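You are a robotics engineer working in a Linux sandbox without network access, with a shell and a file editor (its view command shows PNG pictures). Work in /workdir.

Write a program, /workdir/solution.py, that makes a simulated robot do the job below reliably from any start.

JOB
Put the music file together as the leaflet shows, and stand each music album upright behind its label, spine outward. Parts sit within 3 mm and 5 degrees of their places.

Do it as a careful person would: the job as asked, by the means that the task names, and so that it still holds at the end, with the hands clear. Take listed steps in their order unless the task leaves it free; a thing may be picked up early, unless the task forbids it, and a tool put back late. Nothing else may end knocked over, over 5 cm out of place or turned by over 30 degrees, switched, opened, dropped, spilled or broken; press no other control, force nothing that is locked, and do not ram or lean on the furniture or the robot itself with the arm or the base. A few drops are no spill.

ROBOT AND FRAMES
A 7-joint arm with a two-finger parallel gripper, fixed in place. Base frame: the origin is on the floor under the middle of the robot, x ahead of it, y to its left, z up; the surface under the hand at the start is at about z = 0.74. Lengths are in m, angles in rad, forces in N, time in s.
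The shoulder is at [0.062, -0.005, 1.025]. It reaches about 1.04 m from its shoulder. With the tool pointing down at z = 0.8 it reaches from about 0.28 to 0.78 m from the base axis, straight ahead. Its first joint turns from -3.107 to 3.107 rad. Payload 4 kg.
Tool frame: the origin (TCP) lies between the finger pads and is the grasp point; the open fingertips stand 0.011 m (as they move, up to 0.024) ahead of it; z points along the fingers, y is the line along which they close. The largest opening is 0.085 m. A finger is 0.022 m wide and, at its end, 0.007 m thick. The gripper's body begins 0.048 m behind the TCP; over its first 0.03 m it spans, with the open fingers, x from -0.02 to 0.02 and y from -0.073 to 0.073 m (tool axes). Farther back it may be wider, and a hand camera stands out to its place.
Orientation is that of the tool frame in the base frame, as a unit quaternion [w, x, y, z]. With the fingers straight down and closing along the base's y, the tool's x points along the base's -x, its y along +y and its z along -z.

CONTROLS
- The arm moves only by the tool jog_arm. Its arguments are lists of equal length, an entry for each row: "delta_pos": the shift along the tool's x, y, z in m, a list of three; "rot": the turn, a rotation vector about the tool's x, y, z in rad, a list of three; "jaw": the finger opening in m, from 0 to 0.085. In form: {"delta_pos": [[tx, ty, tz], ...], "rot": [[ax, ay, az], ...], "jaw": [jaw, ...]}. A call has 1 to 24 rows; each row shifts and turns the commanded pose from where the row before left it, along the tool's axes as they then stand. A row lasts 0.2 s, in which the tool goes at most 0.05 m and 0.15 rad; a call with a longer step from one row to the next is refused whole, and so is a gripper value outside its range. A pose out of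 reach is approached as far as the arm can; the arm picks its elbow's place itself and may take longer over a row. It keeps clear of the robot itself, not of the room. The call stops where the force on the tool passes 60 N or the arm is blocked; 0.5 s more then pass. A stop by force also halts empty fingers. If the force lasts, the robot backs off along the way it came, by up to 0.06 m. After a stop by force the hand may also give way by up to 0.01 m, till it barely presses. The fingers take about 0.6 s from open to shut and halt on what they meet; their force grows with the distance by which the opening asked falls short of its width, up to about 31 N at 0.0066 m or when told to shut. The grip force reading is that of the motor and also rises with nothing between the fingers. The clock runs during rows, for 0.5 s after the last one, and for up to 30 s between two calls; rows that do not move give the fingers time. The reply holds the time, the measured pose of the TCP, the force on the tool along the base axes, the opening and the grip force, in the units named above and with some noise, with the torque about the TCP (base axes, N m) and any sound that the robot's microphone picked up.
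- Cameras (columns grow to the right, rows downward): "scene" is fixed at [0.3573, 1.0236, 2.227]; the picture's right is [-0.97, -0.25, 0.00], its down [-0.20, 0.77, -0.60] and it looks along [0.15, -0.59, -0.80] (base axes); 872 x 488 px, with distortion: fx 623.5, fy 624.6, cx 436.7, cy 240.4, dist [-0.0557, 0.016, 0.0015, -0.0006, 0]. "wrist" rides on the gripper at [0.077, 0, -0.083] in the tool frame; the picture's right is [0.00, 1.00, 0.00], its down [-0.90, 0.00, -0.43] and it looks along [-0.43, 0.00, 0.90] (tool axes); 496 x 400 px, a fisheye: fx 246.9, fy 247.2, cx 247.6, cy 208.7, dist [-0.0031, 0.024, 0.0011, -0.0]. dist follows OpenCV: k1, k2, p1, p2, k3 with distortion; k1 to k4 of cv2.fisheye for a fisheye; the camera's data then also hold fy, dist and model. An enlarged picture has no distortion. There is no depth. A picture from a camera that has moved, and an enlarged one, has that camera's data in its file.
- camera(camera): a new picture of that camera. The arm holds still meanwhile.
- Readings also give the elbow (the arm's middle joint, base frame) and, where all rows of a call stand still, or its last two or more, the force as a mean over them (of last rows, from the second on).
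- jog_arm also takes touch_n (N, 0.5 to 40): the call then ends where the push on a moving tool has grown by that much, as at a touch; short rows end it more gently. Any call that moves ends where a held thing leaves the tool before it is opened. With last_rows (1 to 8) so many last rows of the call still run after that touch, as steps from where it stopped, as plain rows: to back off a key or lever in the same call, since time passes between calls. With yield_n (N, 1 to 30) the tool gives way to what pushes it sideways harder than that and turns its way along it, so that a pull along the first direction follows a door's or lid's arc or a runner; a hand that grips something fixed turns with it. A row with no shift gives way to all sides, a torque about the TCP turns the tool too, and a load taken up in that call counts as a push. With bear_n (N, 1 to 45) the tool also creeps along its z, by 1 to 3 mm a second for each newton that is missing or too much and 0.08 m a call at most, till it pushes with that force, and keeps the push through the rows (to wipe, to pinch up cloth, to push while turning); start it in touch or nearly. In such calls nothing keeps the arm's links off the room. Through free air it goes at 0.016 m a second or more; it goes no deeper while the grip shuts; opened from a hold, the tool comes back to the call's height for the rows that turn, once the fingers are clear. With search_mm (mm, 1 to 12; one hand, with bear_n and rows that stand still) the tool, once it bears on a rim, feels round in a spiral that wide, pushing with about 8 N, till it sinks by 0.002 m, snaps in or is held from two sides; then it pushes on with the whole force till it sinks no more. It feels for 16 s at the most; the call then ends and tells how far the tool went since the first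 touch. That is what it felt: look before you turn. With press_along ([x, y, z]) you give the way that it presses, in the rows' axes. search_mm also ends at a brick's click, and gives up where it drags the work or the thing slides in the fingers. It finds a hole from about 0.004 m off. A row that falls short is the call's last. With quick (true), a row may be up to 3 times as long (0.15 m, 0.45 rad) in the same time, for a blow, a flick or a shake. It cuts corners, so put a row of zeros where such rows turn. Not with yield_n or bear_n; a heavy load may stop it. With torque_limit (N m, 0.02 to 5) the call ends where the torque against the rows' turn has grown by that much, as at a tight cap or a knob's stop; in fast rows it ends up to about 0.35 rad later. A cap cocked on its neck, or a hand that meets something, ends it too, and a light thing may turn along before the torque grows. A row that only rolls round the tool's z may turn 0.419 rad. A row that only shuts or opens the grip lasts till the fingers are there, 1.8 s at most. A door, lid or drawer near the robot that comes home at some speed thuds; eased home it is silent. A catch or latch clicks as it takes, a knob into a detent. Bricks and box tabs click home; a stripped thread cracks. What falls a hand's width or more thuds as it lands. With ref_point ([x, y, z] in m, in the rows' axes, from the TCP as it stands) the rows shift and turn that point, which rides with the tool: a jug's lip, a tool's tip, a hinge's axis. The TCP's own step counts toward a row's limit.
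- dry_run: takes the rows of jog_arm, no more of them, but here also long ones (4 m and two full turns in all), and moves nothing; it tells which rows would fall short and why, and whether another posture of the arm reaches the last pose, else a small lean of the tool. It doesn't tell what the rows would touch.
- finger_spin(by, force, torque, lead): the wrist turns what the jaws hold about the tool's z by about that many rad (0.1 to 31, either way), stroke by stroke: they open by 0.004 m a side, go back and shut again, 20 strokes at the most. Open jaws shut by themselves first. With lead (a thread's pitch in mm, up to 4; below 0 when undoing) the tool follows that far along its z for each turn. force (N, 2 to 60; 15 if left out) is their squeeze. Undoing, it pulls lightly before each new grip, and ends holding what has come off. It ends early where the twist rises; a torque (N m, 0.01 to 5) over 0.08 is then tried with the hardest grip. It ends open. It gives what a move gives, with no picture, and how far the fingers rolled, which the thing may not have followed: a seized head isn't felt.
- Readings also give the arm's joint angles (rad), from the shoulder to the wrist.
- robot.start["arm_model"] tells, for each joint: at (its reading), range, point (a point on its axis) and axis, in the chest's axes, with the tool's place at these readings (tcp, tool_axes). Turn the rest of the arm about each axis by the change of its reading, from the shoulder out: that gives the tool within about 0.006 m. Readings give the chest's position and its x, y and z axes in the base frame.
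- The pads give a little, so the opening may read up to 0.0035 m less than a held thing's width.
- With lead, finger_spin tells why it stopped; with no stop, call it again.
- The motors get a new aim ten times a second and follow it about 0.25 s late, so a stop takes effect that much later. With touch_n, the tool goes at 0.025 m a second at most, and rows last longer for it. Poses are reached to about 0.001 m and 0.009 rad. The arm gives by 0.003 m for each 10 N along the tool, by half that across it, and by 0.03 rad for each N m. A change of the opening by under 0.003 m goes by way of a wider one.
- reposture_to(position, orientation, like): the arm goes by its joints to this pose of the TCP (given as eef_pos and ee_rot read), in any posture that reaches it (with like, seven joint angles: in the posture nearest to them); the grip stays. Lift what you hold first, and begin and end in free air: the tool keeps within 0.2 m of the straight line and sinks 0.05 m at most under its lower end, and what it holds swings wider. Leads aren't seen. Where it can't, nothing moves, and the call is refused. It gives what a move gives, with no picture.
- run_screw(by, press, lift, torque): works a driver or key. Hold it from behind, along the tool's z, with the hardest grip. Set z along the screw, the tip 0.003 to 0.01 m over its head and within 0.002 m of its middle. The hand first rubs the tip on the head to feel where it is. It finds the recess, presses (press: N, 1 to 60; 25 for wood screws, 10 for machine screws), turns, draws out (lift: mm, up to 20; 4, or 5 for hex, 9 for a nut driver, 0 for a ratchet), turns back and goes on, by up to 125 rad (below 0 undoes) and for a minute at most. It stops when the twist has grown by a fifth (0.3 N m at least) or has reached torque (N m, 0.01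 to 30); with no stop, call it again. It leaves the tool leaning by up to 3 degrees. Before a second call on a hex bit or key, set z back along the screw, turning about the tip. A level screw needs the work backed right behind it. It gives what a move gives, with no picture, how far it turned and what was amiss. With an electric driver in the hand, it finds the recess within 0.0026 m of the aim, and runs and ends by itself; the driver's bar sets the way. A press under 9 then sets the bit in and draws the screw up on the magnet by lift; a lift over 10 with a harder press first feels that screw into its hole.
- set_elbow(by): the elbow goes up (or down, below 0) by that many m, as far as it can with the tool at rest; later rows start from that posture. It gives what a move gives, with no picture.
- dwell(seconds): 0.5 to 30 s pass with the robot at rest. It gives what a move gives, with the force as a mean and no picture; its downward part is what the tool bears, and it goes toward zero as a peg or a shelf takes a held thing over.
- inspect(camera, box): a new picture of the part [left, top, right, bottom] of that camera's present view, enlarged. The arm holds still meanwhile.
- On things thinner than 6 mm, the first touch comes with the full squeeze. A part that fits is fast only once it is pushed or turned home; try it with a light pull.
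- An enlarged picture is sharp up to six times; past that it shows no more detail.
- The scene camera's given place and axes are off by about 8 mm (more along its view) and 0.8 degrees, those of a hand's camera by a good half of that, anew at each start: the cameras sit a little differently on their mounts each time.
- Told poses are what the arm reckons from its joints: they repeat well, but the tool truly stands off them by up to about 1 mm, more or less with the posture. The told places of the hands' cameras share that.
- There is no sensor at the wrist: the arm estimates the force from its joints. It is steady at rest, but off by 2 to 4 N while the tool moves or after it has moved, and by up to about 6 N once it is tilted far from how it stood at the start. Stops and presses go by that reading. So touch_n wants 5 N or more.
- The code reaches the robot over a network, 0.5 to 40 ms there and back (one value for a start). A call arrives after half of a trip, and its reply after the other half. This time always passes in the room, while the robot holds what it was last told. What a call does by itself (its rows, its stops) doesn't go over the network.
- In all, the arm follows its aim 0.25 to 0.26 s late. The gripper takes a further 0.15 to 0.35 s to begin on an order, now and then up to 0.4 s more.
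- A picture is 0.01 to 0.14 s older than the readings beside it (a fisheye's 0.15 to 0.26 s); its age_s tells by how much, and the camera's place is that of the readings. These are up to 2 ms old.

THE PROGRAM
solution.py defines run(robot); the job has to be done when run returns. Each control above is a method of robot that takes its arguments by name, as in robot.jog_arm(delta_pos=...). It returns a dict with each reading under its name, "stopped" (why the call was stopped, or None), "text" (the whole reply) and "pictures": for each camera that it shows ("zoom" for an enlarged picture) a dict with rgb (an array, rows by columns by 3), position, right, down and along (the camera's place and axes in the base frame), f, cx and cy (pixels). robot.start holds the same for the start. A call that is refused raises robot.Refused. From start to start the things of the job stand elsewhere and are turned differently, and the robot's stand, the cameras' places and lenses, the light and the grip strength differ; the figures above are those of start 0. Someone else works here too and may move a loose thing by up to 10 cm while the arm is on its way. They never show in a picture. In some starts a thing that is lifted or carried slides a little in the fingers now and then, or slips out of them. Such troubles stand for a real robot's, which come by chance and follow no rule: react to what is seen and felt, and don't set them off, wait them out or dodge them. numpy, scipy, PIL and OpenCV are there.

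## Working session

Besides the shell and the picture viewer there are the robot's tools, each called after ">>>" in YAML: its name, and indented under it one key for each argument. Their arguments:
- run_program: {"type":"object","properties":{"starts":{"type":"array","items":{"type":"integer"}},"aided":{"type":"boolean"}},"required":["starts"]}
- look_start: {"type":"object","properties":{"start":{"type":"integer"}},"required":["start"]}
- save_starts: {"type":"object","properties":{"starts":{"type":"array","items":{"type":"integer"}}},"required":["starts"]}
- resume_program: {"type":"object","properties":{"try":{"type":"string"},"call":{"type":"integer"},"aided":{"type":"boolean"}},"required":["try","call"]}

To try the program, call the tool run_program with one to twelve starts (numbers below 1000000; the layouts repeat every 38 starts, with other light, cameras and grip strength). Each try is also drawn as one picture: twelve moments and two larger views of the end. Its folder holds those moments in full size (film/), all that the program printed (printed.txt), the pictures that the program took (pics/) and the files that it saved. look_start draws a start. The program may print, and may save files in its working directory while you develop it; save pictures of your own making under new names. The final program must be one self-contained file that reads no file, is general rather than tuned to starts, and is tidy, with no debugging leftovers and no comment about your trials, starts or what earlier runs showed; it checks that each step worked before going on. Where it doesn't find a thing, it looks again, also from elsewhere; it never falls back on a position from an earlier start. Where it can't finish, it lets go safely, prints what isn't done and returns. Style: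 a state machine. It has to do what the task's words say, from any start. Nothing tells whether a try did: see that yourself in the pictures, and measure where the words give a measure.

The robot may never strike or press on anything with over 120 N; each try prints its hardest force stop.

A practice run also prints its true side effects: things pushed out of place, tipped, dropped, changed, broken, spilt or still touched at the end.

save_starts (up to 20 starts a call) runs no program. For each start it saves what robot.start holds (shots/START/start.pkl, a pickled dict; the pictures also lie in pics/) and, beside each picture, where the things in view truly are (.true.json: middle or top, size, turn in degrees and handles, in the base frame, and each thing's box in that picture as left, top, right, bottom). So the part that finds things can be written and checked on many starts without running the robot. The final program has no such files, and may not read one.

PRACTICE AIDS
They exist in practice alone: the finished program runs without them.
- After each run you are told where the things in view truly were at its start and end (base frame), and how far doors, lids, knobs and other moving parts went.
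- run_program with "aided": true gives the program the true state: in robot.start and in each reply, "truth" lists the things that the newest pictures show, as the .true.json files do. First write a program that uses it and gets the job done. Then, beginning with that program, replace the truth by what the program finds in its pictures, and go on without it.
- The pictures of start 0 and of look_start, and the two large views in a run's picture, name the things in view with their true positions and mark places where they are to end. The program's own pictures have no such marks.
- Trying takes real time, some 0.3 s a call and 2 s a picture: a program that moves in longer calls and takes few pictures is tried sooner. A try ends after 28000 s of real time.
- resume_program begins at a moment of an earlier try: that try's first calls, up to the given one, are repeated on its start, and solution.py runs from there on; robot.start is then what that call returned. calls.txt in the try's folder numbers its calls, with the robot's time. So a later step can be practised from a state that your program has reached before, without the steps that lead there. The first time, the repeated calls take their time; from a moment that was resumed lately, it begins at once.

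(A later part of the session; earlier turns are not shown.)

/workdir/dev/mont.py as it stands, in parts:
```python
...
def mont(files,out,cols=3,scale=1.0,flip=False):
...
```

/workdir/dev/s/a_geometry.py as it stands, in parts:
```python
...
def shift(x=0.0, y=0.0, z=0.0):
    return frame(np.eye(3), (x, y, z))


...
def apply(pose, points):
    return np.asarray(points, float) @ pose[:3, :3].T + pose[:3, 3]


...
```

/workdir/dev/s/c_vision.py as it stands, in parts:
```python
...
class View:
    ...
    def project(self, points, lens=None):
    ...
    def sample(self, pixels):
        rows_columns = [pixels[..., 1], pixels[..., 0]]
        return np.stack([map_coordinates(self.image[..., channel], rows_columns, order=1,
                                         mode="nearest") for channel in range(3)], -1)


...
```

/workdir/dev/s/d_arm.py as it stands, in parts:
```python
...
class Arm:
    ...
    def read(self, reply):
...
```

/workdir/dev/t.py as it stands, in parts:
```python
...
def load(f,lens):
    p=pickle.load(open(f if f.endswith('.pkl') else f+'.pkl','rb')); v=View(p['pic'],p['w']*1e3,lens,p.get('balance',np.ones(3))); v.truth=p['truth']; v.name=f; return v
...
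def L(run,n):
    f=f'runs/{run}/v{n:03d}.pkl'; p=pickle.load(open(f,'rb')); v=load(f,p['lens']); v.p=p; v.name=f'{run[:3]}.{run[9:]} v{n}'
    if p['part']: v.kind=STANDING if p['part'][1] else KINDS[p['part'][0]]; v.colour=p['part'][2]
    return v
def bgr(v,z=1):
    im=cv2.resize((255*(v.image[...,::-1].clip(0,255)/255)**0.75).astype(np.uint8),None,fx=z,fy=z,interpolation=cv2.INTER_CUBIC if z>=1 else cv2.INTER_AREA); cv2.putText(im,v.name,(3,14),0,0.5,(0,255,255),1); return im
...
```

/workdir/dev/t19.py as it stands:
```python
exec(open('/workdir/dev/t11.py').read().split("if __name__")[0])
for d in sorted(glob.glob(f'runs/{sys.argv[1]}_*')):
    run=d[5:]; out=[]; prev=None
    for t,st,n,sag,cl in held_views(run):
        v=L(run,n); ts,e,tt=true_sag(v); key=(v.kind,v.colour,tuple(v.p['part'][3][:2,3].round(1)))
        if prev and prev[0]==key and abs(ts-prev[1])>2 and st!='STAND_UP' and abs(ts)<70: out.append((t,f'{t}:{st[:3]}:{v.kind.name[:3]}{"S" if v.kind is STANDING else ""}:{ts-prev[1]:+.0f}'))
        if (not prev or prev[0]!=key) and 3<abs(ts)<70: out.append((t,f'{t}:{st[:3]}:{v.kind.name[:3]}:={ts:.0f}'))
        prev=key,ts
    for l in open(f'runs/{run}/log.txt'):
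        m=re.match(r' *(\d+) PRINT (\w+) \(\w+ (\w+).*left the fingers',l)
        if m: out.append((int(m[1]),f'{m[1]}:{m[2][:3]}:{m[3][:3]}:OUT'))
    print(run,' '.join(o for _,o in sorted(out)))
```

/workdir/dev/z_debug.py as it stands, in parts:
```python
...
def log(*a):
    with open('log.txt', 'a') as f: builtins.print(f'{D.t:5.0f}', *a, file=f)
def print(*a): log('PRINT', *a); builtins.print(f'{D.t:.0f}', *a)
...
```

View /workdir/pics/a.png

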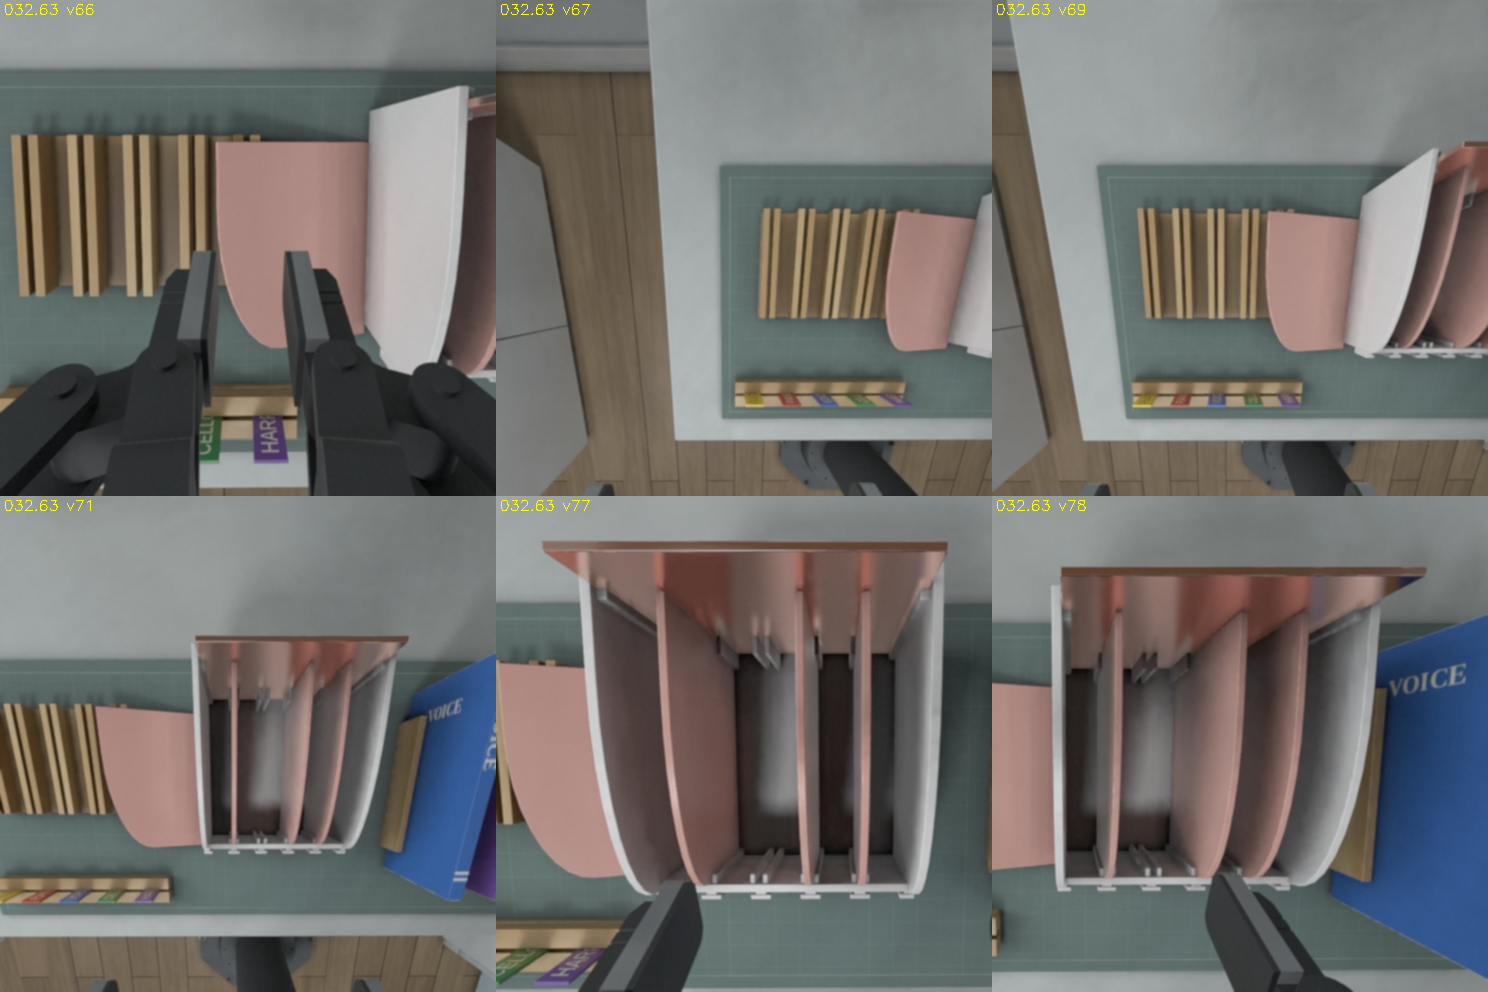

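View /workdir/runs/032_start66/film.png

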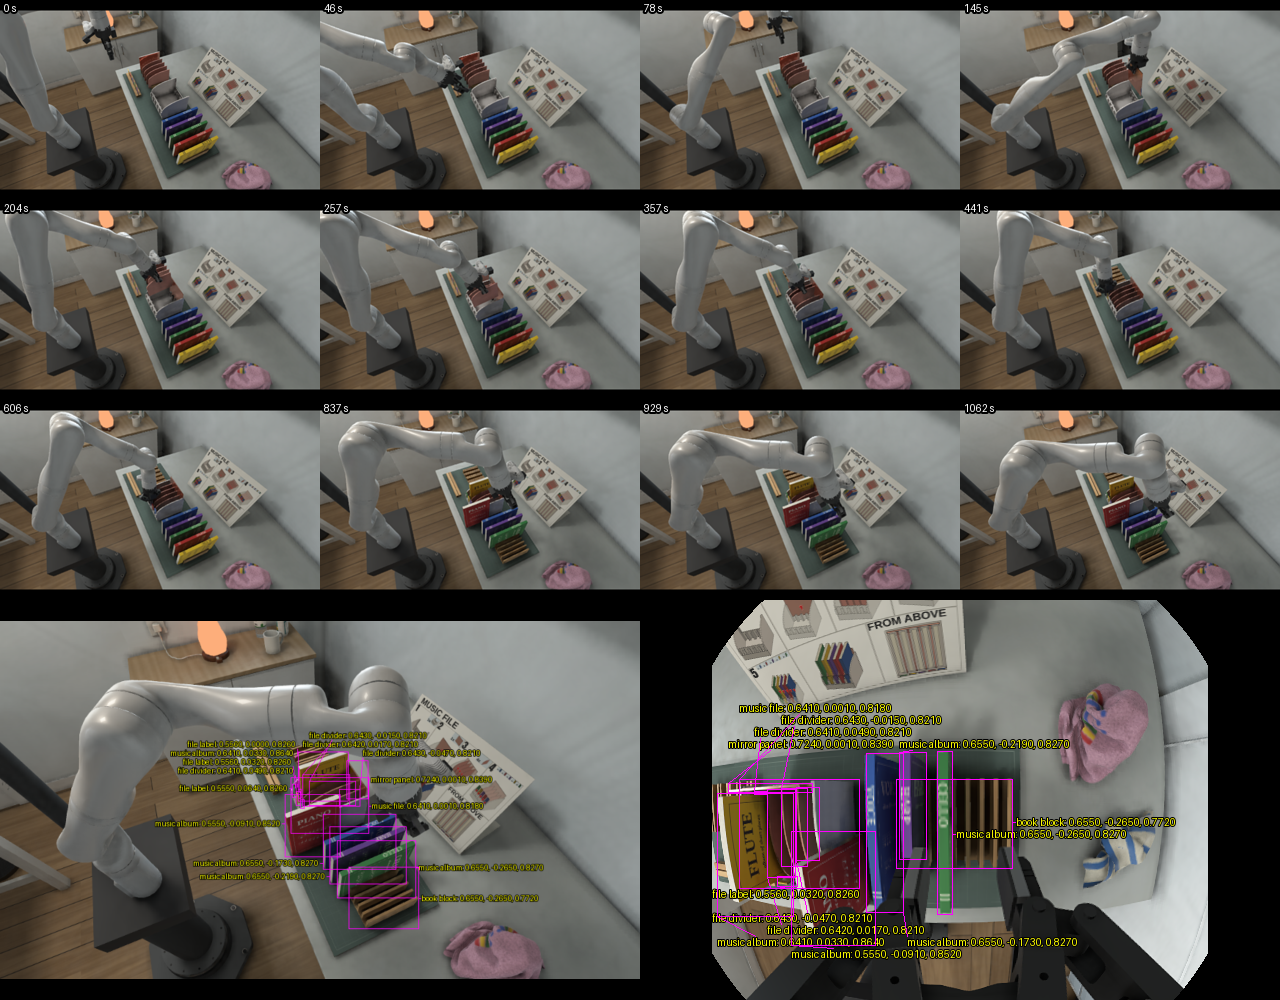

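```bash
cd /workdir; for r in 017 018 019; do python3 dev/t19.py $r 2>&1 | tail -14; done; ls runs | sed 's/_start.*//' | uniq -c | tail -20
```

```text
017_start0 334:INS:div:-4
018_start14 239:INS:div:+5 343:CAR:div:+5
018_start19 130:CAR:mir:+6 321:INS:div:-4 560:GRA:lab:=24 567:put:lab:OUT
018_start31 
018_start4 181:GRA:div:+5 345:CAR:div:+6 684:GRA:alb:+7
018_start40 
018_start41 127:car:mir:OUT
018_start42 888:GRA:alb:+22 971:CAR:albS:+8 1221:INS:albS:+4
018_start43 
018_start44 
018_start5 343:CAR:div:+5 508:CAR:lab:+2 1023:GRA:albS:+20 1046:CAR:albS:+6
018_start7 
018_start9 479:CAR:lab:+2
019_start46 559:car:lab:OUT
019_start48 115:GRA:mir:+15 177:car:div:OUT 190:GRA:div:+20 214:CAR:div:+4 510:car:lab:OUT
019_start49 
019_start50 124:CAR:mir:+6 211:PUT:mir:+5
019_start51 563:GRA:lab:=6
019_start53 181:GRA:div:+4 355:GRA:div:+29 568:car:lab:OUT
019_start54 
019_start55 
019_start56 
019_start58 116:GRA:mir:+28 588:car:lab:OUT
019_start59 
019_start60 124:CAR:mir:+7 240:CAR:div:+5 669:CAR:albS:+7
      1 012
      1 013
     10 014
      3 015
      3 016
      1 017
     12 018
     12 019
      1 021
      1 022
      1 023
      1 024
      1 025
      1 026
      1 027
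      1 028
      1 029
      1 030
      1 031
     12 032
```

```bash
cd /workdir; for s in 65 67 70 71 93; do echo == $s; grep -n -E 'verify.*label|does not sit|fell short|does not go' runs/032_start$s/log.txt | cut -c1-200; done
```

```text
== 65
160:  435    verify yellow label v80 scan 0.31 fit [0.7] [-1.   0.2 -3.5 -0.   0.5  0.6] False err [-1.  -0.7 -3.6] tyaw -90.0 tilt 0
161:  435 PRINT check (yellow label): it does not sit in its place
181:  476    verify yellow label v89 scan 0.52 fit [1.0] [ 0.4 -0.1  0.2  0.  -0.1 -0.3] True err [-0.7 -0.5 -0.1] tyaw -90.0 tilt 0
200:  517    verify red label v98 scan 0.25 fit [1.0] [-0.4 -0.3 -0.1 -0.   0.1 -0.1] True err [-0.8 -0.1 -0.6] tyaw -90.0 tilt 0
219:  556    verify blue label v107 scan 0.29 fit [0.79] [-0.2  2.1  5.4  0.  -0.1 -0.1] False err [-2.5  0.3  4.7] tyaw -90.0 tilt 0
220:  556 PRINT check (blue label): it does not sit in its place
246:  606    verify blue label v119 scan 0.41 fit [1.0] [-0.2  0.3  0.5 -0.  -0.1 -0.1] True err [-0.3  0.4  0.1] tyaw -90.0 tilt 0
265:  644    verify green label v128 scan 0.22 fit [0.94] [ 0.3 -0.3 -0.   0.   0.2  1. ] True err [-0.4  0.1 -0.2] tyaw -88.0 tilt 0
284:  684    verify purple label v137 scan 0.24 fit [0.95] [ 0.5 -0.4  0.   0.   0.2 -1. ] True err [-1.3  0.2 -0.1] tyaw -90.0 tilt 0
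== 67
55:  173 PRINT insert (copper mirror panel): it does not go into its slot
196:  520    verify yellow label v95 scan 0.29 fit [0.86] [-0.5  1.1 -4.7  0.  -0.   0.2] False err [-0.6 -0.2 -4.3] tyaw -91.0 tilt 0
197:  520 PRINT check (yellow label): it does not sit in its place
221:  567    verify yellow label v106 scan 0.51 fit [1.0] [ 0.2  0.3  0.3  0.  -0.1 -0.2] True err [-0.1 -0.5  0.8] tyaw -91.0 tilt 0
240:  608    verify red label v115 scan 0.25 fit [0.99] [ 0.3 -0.6  0.2  0.  -0.2 -0.2] True err [ 0.4 -0.7  0.5] tyaw -91.0 tilt 0
259:  647    verify blue label v124 scan 0.29 fit [1.0] [ 0.5 -0.1  0.5 -0.   0.1  0. ] True err [ 0.4 -0.3  0.9] tyaw -91.0 tilt 0
278:  685    verify green label v133 scan 0.19 fit [0.98] [-0.4 -0.5  0.2  0.   0.1  0. ] True err [ 0.1 -0.9  0.5] tyaw -90.0 tilt 0
297:  725    verify purple label v142 scan 0.27 fit [0.93] [-0.3 -0.2  0.8 -0.   0.2 -0.5] True err [ 0.  -0.9  1.1] tyaw -90.0 tilt 0
== 70
157:  437    verify yellow label v79 scan 0.31 fit [1.0] [ 0.3  0.   0.1 -0.  -0.3 -0. ] True err [ 0.4  0.3 -0.1] tyaw -90.0 tilt 0
176:  477    verify red label v88 scan 0.21 fit [1.0] [-0.7 -0.6 -0.3 -0.   0.  -0.3] True err [ 1.2  0.2 -0.8] tyaw -90.0 tilt 0
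195:  516    verify blue label v97 scan 0.26 fit [0.74] [ 0.5  1.5  5.  -0.   0.  -0.1] False err [-1.7  0.4  4. ] tyaw -90.0 tilt 0
196:  516 PRINT check (blue label): it does not sit in its place
216:  556    verify blue label v106 scan 0.34 fit [0.91] [-0.  -0.5  0.  -0.  -0.  -0.3] True err [ 0.7  0.4 -0.5] tyaw -90.0 tilt 0
235:  594    verify green label v115 scan 0.14 fit [0.93] [-0.   0.  -0.   0.  -0.1 -0.5] True err [ 0.5  0.1 -0.7] tyaw -90.0 tilt 0
254:  634    verify purple label v124 scan 0.23 fit [0.99] [ 0.6  1.2  0.1  0.   0.1 -0.1] True err [-0.4  0.5 -0.1] tyaw -90.0 tilt 2
== 71
157:  424    verify yellow label v79 scan 0.34 fit [1.0] [-0.2 -0.4  0.5  0.  -0.1  0.2] True err [-0.  -0.  -0.4] tyaw -90.0 tilt 0
176:  462    verify red label v88 scan 0.24 fit [0.99] [-0.7 -0.5 -0.   0.  -0.1 -0.1] True err [-0.1 -0.1 -1. ] tyaw -90.0 tilt 0
195:  500    verify blue label v97 scan 0.27 fit [0.85] [-0.6  2.3  5.2  0.   0.  -0. ] False err [-2.7  0.2  3.7] tyaw -90.0 tilt 0
196:  500 PRINT check (blue label): it does not sit in its place
224:  551    verify blue label v110 scan 0.37 fit [0.97] [-0.2  0.1  0.5  0.  -0.   0.1] True err [-0.6  0.1 -0.4] tyaw -90.0 tilt 0
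243:  588    verify green label v119 scan 0.21 fit [1.0] [-0.5 -0.2  0.6  0.   0.2 -0.2] True err [-0.1 -0.2 -0.3] tyaw -90.0 tilt 0
262:  626    verify purple label v128 scan 0.31 fit [0.92] [-0.7  0.1  0.6  0.   0.4 -0.2] True err [-0.8 -0.2 -0.5] tyaw -90.0 tilt 0
== 93
158:  431    verify yellow label v79 scan 0.39 fit [1.0] [-0.3 -0.2  0.4  0.  -0.1  0.1] True err [ 0.1  0.7 -0.6] tyaw -90.0 tilt 0
177:  470    verify red label v88 scan 0.24 fit [1.0] [-0.4  1.3 -0.4  0.   0.1 -0.8] True err [-1.5  1.  -1.4] tyaw -90.0 tilt 2
196:  508    verify blue label v97 scan 0.27 fit [0.74] [-0.4  1.4  4.9 -0.  -0.  -0.1] False err [-2.3  0.4  3.6] tyaw -90.0 tilt 0
197:  508 PRINT check (blue label): it does not sit in its place
221:  553    verify blue label v108 scan 0.39 fit [1.0] [-0.3  0.1  0.3 -0.  -0.  -0.6] True err [-0.2  1.1 -0.8] tyaw -90.0 tilt 0
240:  590    verify green label v117 scan 0.14 fit [1.0] [-0.6 -0.5 -0.4  0.  -0.  -0.1] True err [-0.9  1.2 -1.8] tyaw -90.0 tilt 0
259:  629    verify purple label v126 scan 0.26 fit [0.94] [-0.1 -0.3  0.6  0.  -0.2  0. ] True err [-0.6  0.3 -0.4] tyaw -90.0 tilt 0
320:  849 PRINT check (red album): the arm fell short
400: 1104 PRINT check (purple album): the arm fell short
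```

```bash
cd /workdir; grep -E 'END.*(mirror|divider|music file)' runs/018_start41/log.txt; awk '$1>=118 && $1<=160' runs/018_start41/log.txt | cut -c1-180 | grep -v '^ *[0-9]*       ' | head -20; echo; awk '$1>=170 && $1<=195' runs/019_start48/log.txt | cut -c1-180 | grep -v '^ *[0-9]*       '; echo;  awk '$1>=912 && $1<=960' runs/032_start67/log.txt | cut -c1-180 | grep -v '^ *[0-9]*       '; python3 -c "import mujoco" 2>&1 | tail -1; nproc
```

```text
  390 END mirror panel [0.59, 0.556, 0.744] 0.0 95
  390 END file divider [0.585, 0.4, 0.815] -90.0 0
  390 END file divider [0.585, 0.36, 0.815] -90.0 0
  390 END file divider [0.581, 0.298, 0.829] -90.0 21
  390 END file divider [0.585, 0.277, 0.815] -90.0 3
  118    measure v22 scan 0.35 fit [0.89] [586.2 437.5 752.2  -0.2] err [ 1.2 -0.5 -0.8] tyaw 0.0 tilt 1
  118 GRASP copper mirror panel [ 0.8  0.8  0.   0.9  0.2  1.2 -0.8] 
  123    sag v23 [1.4, 0.47]
  125    sag v24 [1.6, 0.5]
  125    hold v24 scan None fit [0.95] grip [  0.1  -0.1 127.6] err [ 1.3  0.5 -0.4] tyaw 0.0 tilt 0
  125 CARRY copper mirror panel [ 0.8  0.9  0.   1.   0.2  1.1 -0.8] 
  127 PRINT carry (copper mirror panel): the part left the fingers
  127    REACT v24 scan None fit None -> WITHDRAW
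  127 WITHDRAW copper mirror panel [ 0.8  0.8  0.   0.6  0.2  1.5 -0.8] 
  130 LOCATE copper mirror panel [ 0.8  0.8  0.   0.4  0.2  1.7 -0.8] 
  133    measure v25 scan 0.22 fit [0.55] [574.6 437.3 752.2  -2. ] err [ -15.4 -118.7   88.2] tyaw 0.0 tilt 95
  134 PRINT locate (copper mirror panel): it is not where it was
  134    REACT v26 scan 0.12 fit [0.32] -> SURVEY
  134 SURVEY copper mirror panel [ 0.8  0.8  0.   0.9  0.2  1.2 -0.9] 
  152    scores v36 [0.3]
  152 CHOOSE copper mirror panel [-0.4  0.3  0.   1.3 -0.   1.5  0.5] 
  152 LOCATE copper mirror panel [-0.4  0.3  0.   1.3 -0.   1.5  0.5] 
  159 PRINT locate (copper mirror panel): it is not where it was
  159    REACT v37 scan 0.36 fit [0.43] -> SURVEY
  159 SURVEY copper mirror panel [ 0.7  0.7  0.   0.9  0.2  1.3 -0.8] 

  172    sag v33 [4.8, 0.35]
  174    sag v34 [-0.01, 0.4]
  174    hold v34 scan None fit [0.86] grip [  6.9  -0.1 112.6] err [-0.1  0.6  0.1] tyaw -90.0 tilt 0
  174 CARRY pink divider [ 0.6  0.7  0.   1.3  0.2  0.8 -0.7] 
  177    SOUND heard: thud
  177 PRINT carry (pink divider): the part left the fingers
  177    REACT v34 scan None fit None -> WITHDRAW
  177 WITHDRAW pink divider [ 0.6  0.6  0.   1.   0.2  1.2 -0.6] 
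  180 LOCATE pink divider [ 0.6  0.6  0.   0.8  0.2  1.4 -0.6] 
  182    measure v35 scan 0.59 fit [0.84] [633.8 295.9 753.2  -0.9] err [-0.2 -1.1  0.7] tyaw -90.0 tilt 2
  184    measure v36 scan 0.57 fit [0.8] [635.2 296.  753.2  -0.6] err [ 1.2 -1.   0.7] tyaw -90.0 tilt 2
  184 GRASP pink divider [ 0.6  0.7  0.   1.3  0.2  0.8 -0.7] 
  188    sag v37 [5.4, 0.32]
  190    sag v38 [21.19, 0.44]
  190    hold v38 scan None fit [1.0] grip [  6.9  -0.1 133.4] err [ 0.2 -0.9 -0.7] tyaw -91.0 tilt 1
  194    STOP jog_arm stopped in row 12: the force on the tool changed by as much as was asked F [-0.6, -0.5, 0.7]
  194    lower -0.3 F [-0.6 -0.5  0.7]
  195 PRINT grasp (pink divider): it has slid too far in the fingers
  195    REACT v38 scan None fit None -> WITHDRAW
  195 WITHDRAW pink divider [ 0.6  0.8  0.1  1.3  0.2  0.8 -0.7] 

  912    measure v156 scan 0.91 fit [1.0] [ 624.5 -312.4  753.7   -0.7] err [-0.5 -1.4  0.7] tyaw -90.0 tilt 0
  913    measure v157 scan 0.61 fit [1.0] [ 624.5 -312.2  753.7   -0.7] err [-0.5 -1.2  0.7] tyaw -90.0 tilt 0
  913 GRASP red album [-0.6  0.6 -0.   1.2 -0.2  1.   0.7] 
  920    sag v158 [-0.05, 0.64]
  920    hold v158 scan None fit [0.8] grip [  0.3   0.2 201.2] err [-0.9 -0.4  1.5] tyaw -90.0 tilt 0
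  920 CARRY red album [-0.6  0.6 -0.   1.2 -0.2  1.1  0.7] 
  922    STOP jog_arm stopped in row 7: the held thing left the tool F [-0.4, -0.7, 0.3]
  922 PRINT carry (red album): the part left the fingers
  922    REACT v158 scan None fit None -> WITHDRAW
  922 WITHDRAW red album [-0.6  0.6 -0.   1.  -0.2  1.3  0.6] 
  923 LOCATE red album [-0.6  0.6 -0.   1.  -0.2  1.3  0.6] 
  925    measure v159 scan 0.88 fit [1.0] [ 630.1 -312.8  753.7   -0.3] err [-0.9 -0.8  0.7] tyaw -90.0 tilt 0
  926    measure v160 scan 0.61 fit [1.0] [ 630.1 -312.6  753.7   -0.3] err [-0.9 -0.6  0.7] tyaw -90.0 tilt 0
  926 GRASP red album [-0.6  0.6 -0.   1.2 -0.2  1.1  0.7] 
  933    sag v161 [-0.06, 0.66]
  933    hold v161 scan None fit [1.0] grip [  0.1   0.2 201.4] err [-1.2 -1.8  1.3] tyaw -90.0 tilt 0
  933 CARRY red album [-0.6  0.6 -0.   1.1 -0.2  1.1  0.7] 
  940    file v162 scan None fit [0.84] [639.   -1.8 749.1  -0.7] err [-1.  -0.8  1.6] tyaw -91.0 tilt 0
  940    sag v163 [0.6, 0.48]
  940    hold v163 scan None fit [1.0] grip [  0.1   0.2 202. ] err [-0.1 -1.4 -0.3] tyaw -91.0 tilt 0
  940 INSERT red album [-0.2  0.1 -0.1  1.3 -0.   1.4  0.1] 
  954    STOP jog_arm stopped in row 13: the force on the tool changed by as much as was asked F [-0.2, -0.4, -4.1]
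  954    lower -2.1 F [-0.2 -0.4 -4.1]
  956 CHECK red album [-0.1  0.5 -0.1  1.5  0.   0.9  0. ] 
2
```

```bash
cd /workdir; python3 - <<'E'
exec(open('/workdir/dev/t.py').read())
v=L('032_start66',140)
for t in v.truth: print({k:t[k] for k in t if k not in('box',)})
print(v.p['file'][:3,3])
ims=[bgr(L('032_start66',n),1) for n in (144,146,148,150)]+[bgr(L('018_start41',n),1) for n in (27,29)]
mont(ims,'pics/a.png',3)
E
```

```text
{'name': 'mirror panel', 'centre': [0.724, 0.001, 0.839], 'size': [0.155, 0.004, 0.16], 'yaw': 90.0, 'tilt': 0, 'foot_top_z': [0.759, 0.919]}
{'name': 'file divider', 'centre': [0.641, 0.049, 0.821], 'size': [0.004, 0.157, 0.125], 'yaw': -90.0, 'tilt': 0, 'foot_top_z': [0.759, 0.884]}
{'name': 'file divider', 'centre': [0.643, -0.047, 0.821], 'size': [0.004, 0.157, 0.125], 'yaw': -89.0, 'tilt': 0, 'foot_top_z': [0.759, 0.884]}
{'name': 'file divider', 'centre': [0.642, 0.017, 0.821], 'size': [0.004, 0.157, 0.125], 'yaw': -90.0, 'tilt': 0, 'foot_top_z': [0.759, 0.884]}
{'name': 'file divider', 'centre': [0.643, -0.015, 0.821], 'size': [0.004, 0.157, 0.125], 'yaw': -89.0, 'tilt': 0, 'foot_top_z': [0.759, 0.884]}
{'name': 'file label', 'centre': [0.555, 0.064, 0.826], 'size': [0.024, 0.003, 0.062], 'yaw': -89.0, 'tilt': 0, 'foot_top_z': [0.795, 0.857]}
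{'name': 'music album', 'centre': [0.655, -0.265, 0.827], 'size': [0.014, 0.148, 0.21], 'yaw': -90.0, 'tilt': 90, 'foot_top_z': [0.753, 0.901]}
{'name': 'file label', 'centre': [0.556, 0.032, 0.826], 'size': [0.024, 0.003, 0.062], 'yaw': -89.0, 'tilt': 0, 'foot_top_z': [0.795, 0.857]}
{'name': 'music album', 'centre': [0.641, 0.033, 0.864], 'size': [0.014, 0.148, 0.21], 'yaw': -89.0, 'tilt': 0, 'foot_top_z': [0.759, 0.969]}
{'name': 'file label', 'centre': [0.556, 0.0, 0.826], 'size': [0.024, 0.003, 0.062], 'yaw': -89.0, 'tilt': 0, 'foot_top_z': [0.795, 0.857]}
{'name': 'music album', 'centre': [0.655, -0.219, 0.827], 'size': [0.014, 0.148, 0.21], 'yaw': -90.0, 'tilt': 90, 'foot_top_z': [0.753, 0.901]}
{'name': 'file label', 'centre': [0.556, -0.031, 0.826], 'size': [0.024, 0.003, 0.062], 'yaw': -90.0, 'tilt': 0, 'foot_top_z': [0.795, 0.857]}
{'name': 'music album', 'centre': [0.555, -0.091, 0.852], 'size': [0.014, 0.148, 0.21], 'yaw': -90.0, 'tilt': 0, 'foot_top_z': [0.747, 0.957]}
{'name': 'file label', 'centre': [0.556, -0.064, 0.826], 'size': [0.024, 0.003, 0.062], 'yaw': -90.0, 'tilt': 0, 'foot_top_z': [0.795, 0.857]}
{'name': 'music album', 'centre': [0.655, -0.173, 0.827], 'size': [0.014, 0.148, 0.21], 'yaw': -90.0, 'tilt': 90, 'foot_top_z': [0.753, 0.901]}
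{'name': 'label strip', 'centre': [0.52, 0.26, 0.757], 'size': [0.036, 0.24, 0.02], 'yaw': 0.0, 'tilt': 0, 'foot_top_z': [0.747, 0.767]}
[640.31   1.55 746.59]
```

View /workdir/pics/a.png

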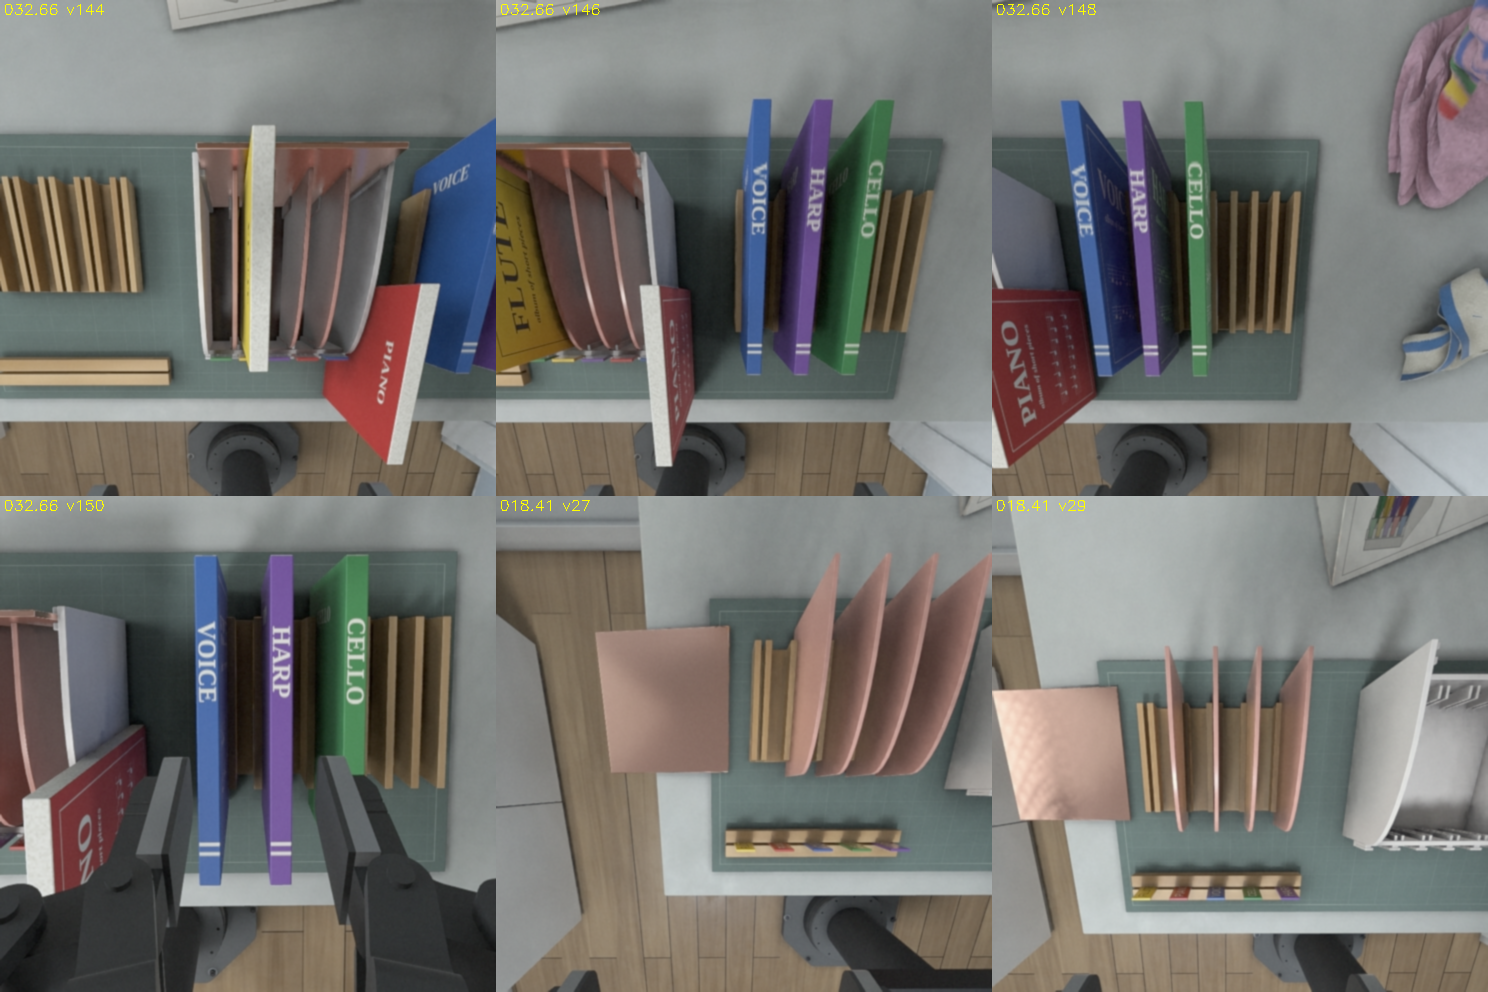

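```bash
cd /workdir; cp -r dev/s dev/s032; python3 - <<'E'
exec(open('/workdir/dev/t.py').read())
s=pickle.load(open('shots/41/start.pkl','rb'))
m=s['arm_model']; print(np.round(m['range'],2).tolist()); print(np.round(m['point'],3).tolist(), m['tcp'])
for n in (146,148):
  v=L('032_start66',n)
  for t in v.truth:
    if t['name'] in('book block','plate rack','label strip') or 'rack' in t['name']: print({k:t[k] for k in t if k not in('box',)})
print(set(t['name'] for n in range(1,30) for t in L('032_start66',n).truth))
import re
from collections import defaultdict
S=defaultdict(list)
for f in glob.glob('runs/032*/log.txt')+glob.glob('runs/019*/log.txt'):
    kind=None; stood=set()
    for l in open(f):
        m=re.match(r' *\d+ (LOCATE|STAND_UP) (\w+) (\w+)',l)
        if m:
            if m[1]=='STAND_UP': stood.add(m[2])
            kind=m[3]+('S' if m[3]=='album' and m[2] in stood else ''); k=0
        m=re.match(r' *\d+ +measure v\d+ scan ([\d.]+) fit \[([\d.]+)\].*err \[(.*?)\]',l)
        if m:
            e=abs(np.array(m[3].split(),float)).max(); S[kind,k,e<6].append((float(m[1]),float(m[2]))); k+=1
for k in sorted(S):
    a=np.array(S[k]); print(k,len(a),'scan',np.sort(a[:,0])[[0,min(2,len(a)-1),len(a)//2,-1]],'fit',np.sort(a[:,1])[[0,min(2,len(a)-1),len(a)//2,-1]])
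E
```

```text
[[-3.05, 3.05], [-2.2, 2.2], [-3.05, 3.05], [0.03, 2.53], [-3.05, 3.05], [-2.04, 2.04], [-3.05, 3.05]]
[[0.06, 0.0, -0.128], [0.058, -0.005, 0.0], [0.13, -0.044, 0.194], [0.201, -0.074, 0.39], [0.353, 0.062, 0.345], [0.432, 0.129, 0.322], [0.432, 0.13, 0.154]] [0.4321, 0.1297, 0.012]
{'name': 'book block', 'centre': [0.655, -0.265, 0.772], 'size': [0.214, 0.15, 0.051], 'yaw': -90.0, 'tilt': 0, 'foot_top_z': [0.747, 0.798]}
{'label strip', 'file divider', 'panel block', 'book block', 'music file', 'mirror panel', 'music album', 'file label'}
('album', 0, np.True_) 86 scan [0.46 0.46 0.55 0.82] fit [0.77 0.86 0.93 1.  ]
('album', 1, np.True_) 86 scan [0.32 0.34 0.4  0.53] fit [0.66 0.7  0.93 1.  ]
('albumS', 0, np.False_) 6 scan [0.3  0.32 0.34 0.39] fit [0.41 0.43 0.43 0.45]
('albumS', 0, np.True_) 88 scan [0.84 0.85 0.89 0.93] fit [0.91 0.95 1.   1.  ]
('albumS', 1, np.False_) 5 scan [0.34 0.34 0.34 0.37] fit [0.48 0.55 0.55 0.66]
('albumS', 1, np.True_) 88 scan [0.55 0.56 0.61 0.92] fit [0.89 0.97 1.   1.  ]
('divider', 0, np.True_) 97 scan [0.54 0.58 0.69 0.79] fit [0.76 0.78 1.   1.  ]
('divider', 1, np.True_) 97 scan [0.5  0.51 0.57 0.69] fit [0.46 0.73 0.94 1.  ]
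('label', 0, np.False_) 2 scan [0.24 0.68 0.68 0.68] fit [0.57 0.91 0.91 0.91]
('label', 0, np.True_) 116 scan [0.63 0.65 0.78 0.89] fit [0.95 0.98 1.   1.  ]
('label', 1, np.False_) 1 scan [0.32 0.32 0.32 0.32] fit [0.98 0.98 0.98 0.98]
('label', 1, np.True_) 116 scan [0.32 0.33 0.47 0.6 ] fit [0.8  0.93 1.   1.  ]
('mirror', 0, np.True_) 26 scan [0.38 0.4  0.43 0.48] fit [0.64 0.66 0.95 0.98]
('mirror', 1, np.True_) 26 scan [0.34 0.37 0.41 0.54] fit [0.55 0.64 0.72 0.93]
```

```bash
cd /workdir; python3 -c "import scipy,numpy,cv2;print(scipy.__version__,numpy.__version__,cv2.__version__)"; cat dev/sub.py; cat dev/x/r5.py; python3 - <<'E'
exec(open('/workdir/dev/t.py').read())
for n in (146,148,140,142):
  v=L('032_start66',n); print(v.image.shape, v.focal, v.centre)
  for t in v.truth:
    if 'block' in t['name']: print({k:t[k] for k in t if k not in('box',)})
# rectified covers
P=shift(555,-91,747)
ims=[]
for n in (144,148):
    v=L('032_start66',n)
    xs,zs=np.meshgrid(np.arange(-90,90,.5),np.arange(225,-10,-.5))
    y=7 if n==144 else -7
    ims.append(np.uint8(v.sample(v.project(apply(P,np.dstack([xs,np.full(xs.shape,y),zs]))))[...,::-1].clip(0,255)))
v=L('032_start66',148)
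xs,ys=np.meshgrid(np.arange(90,-145,-.5),np.arange(20,-160,-.5),indexing='ij')
ims.append(np.uint8(v.sample(v.project(np.dstack([xs+655,ys-265,np.full(xs.shape,798)])))[...,::-1].clip(0,255)))
cv2.imwrite('pics/a.png',np.hstack(ims))
E
```

```text
1.16.1 2.3.5 4.12.0
def sub(p,pairs):
    p='/workdir/dev/'+p; s=open(p).read()
    for a,b in pairs:
        if isinstance(a,tuple):
            assert s.count(a[0])==1,(a[0],s.count(a[0])); i=s.index(a[0]); j=s.index(a[1],i); s=s[:i]+b+s[j:]
        else:
            assert s.count(a)==1,(a,s.count(a)); s=s.replace(a,b)
    open(p,'w').write(s)
def stop(job): D.until = lambda j, s: s.name == 'CHOOSE' and j.part.done
def open_hand(job): job.arm.holding = False; job.arm.jaw = 20
RESUME = [('019_start46', 424, 109, 'SEARCH', stop, open_hand, lambda j: setattr(j.part, 'pose', None))]
(496, 496, 3) [316.8 316.8] [232.4 412.5]
(496, 496, 3) [316.8 316.8] [232.4 412.5]
{'name': 'book block', 'centre': [0.655, -0.265, 0.772], 'size': [0.214, 0.15, 0.051], 'yaw': -90.0, 'tilt': 0, 'foot_top_z': [0.747, 0.798]}
(496, 496, 3) [315.2 315.2] [231.2 411.4]
(496, 496, 3) [316.8 316.8] [232.4 412.5]
```

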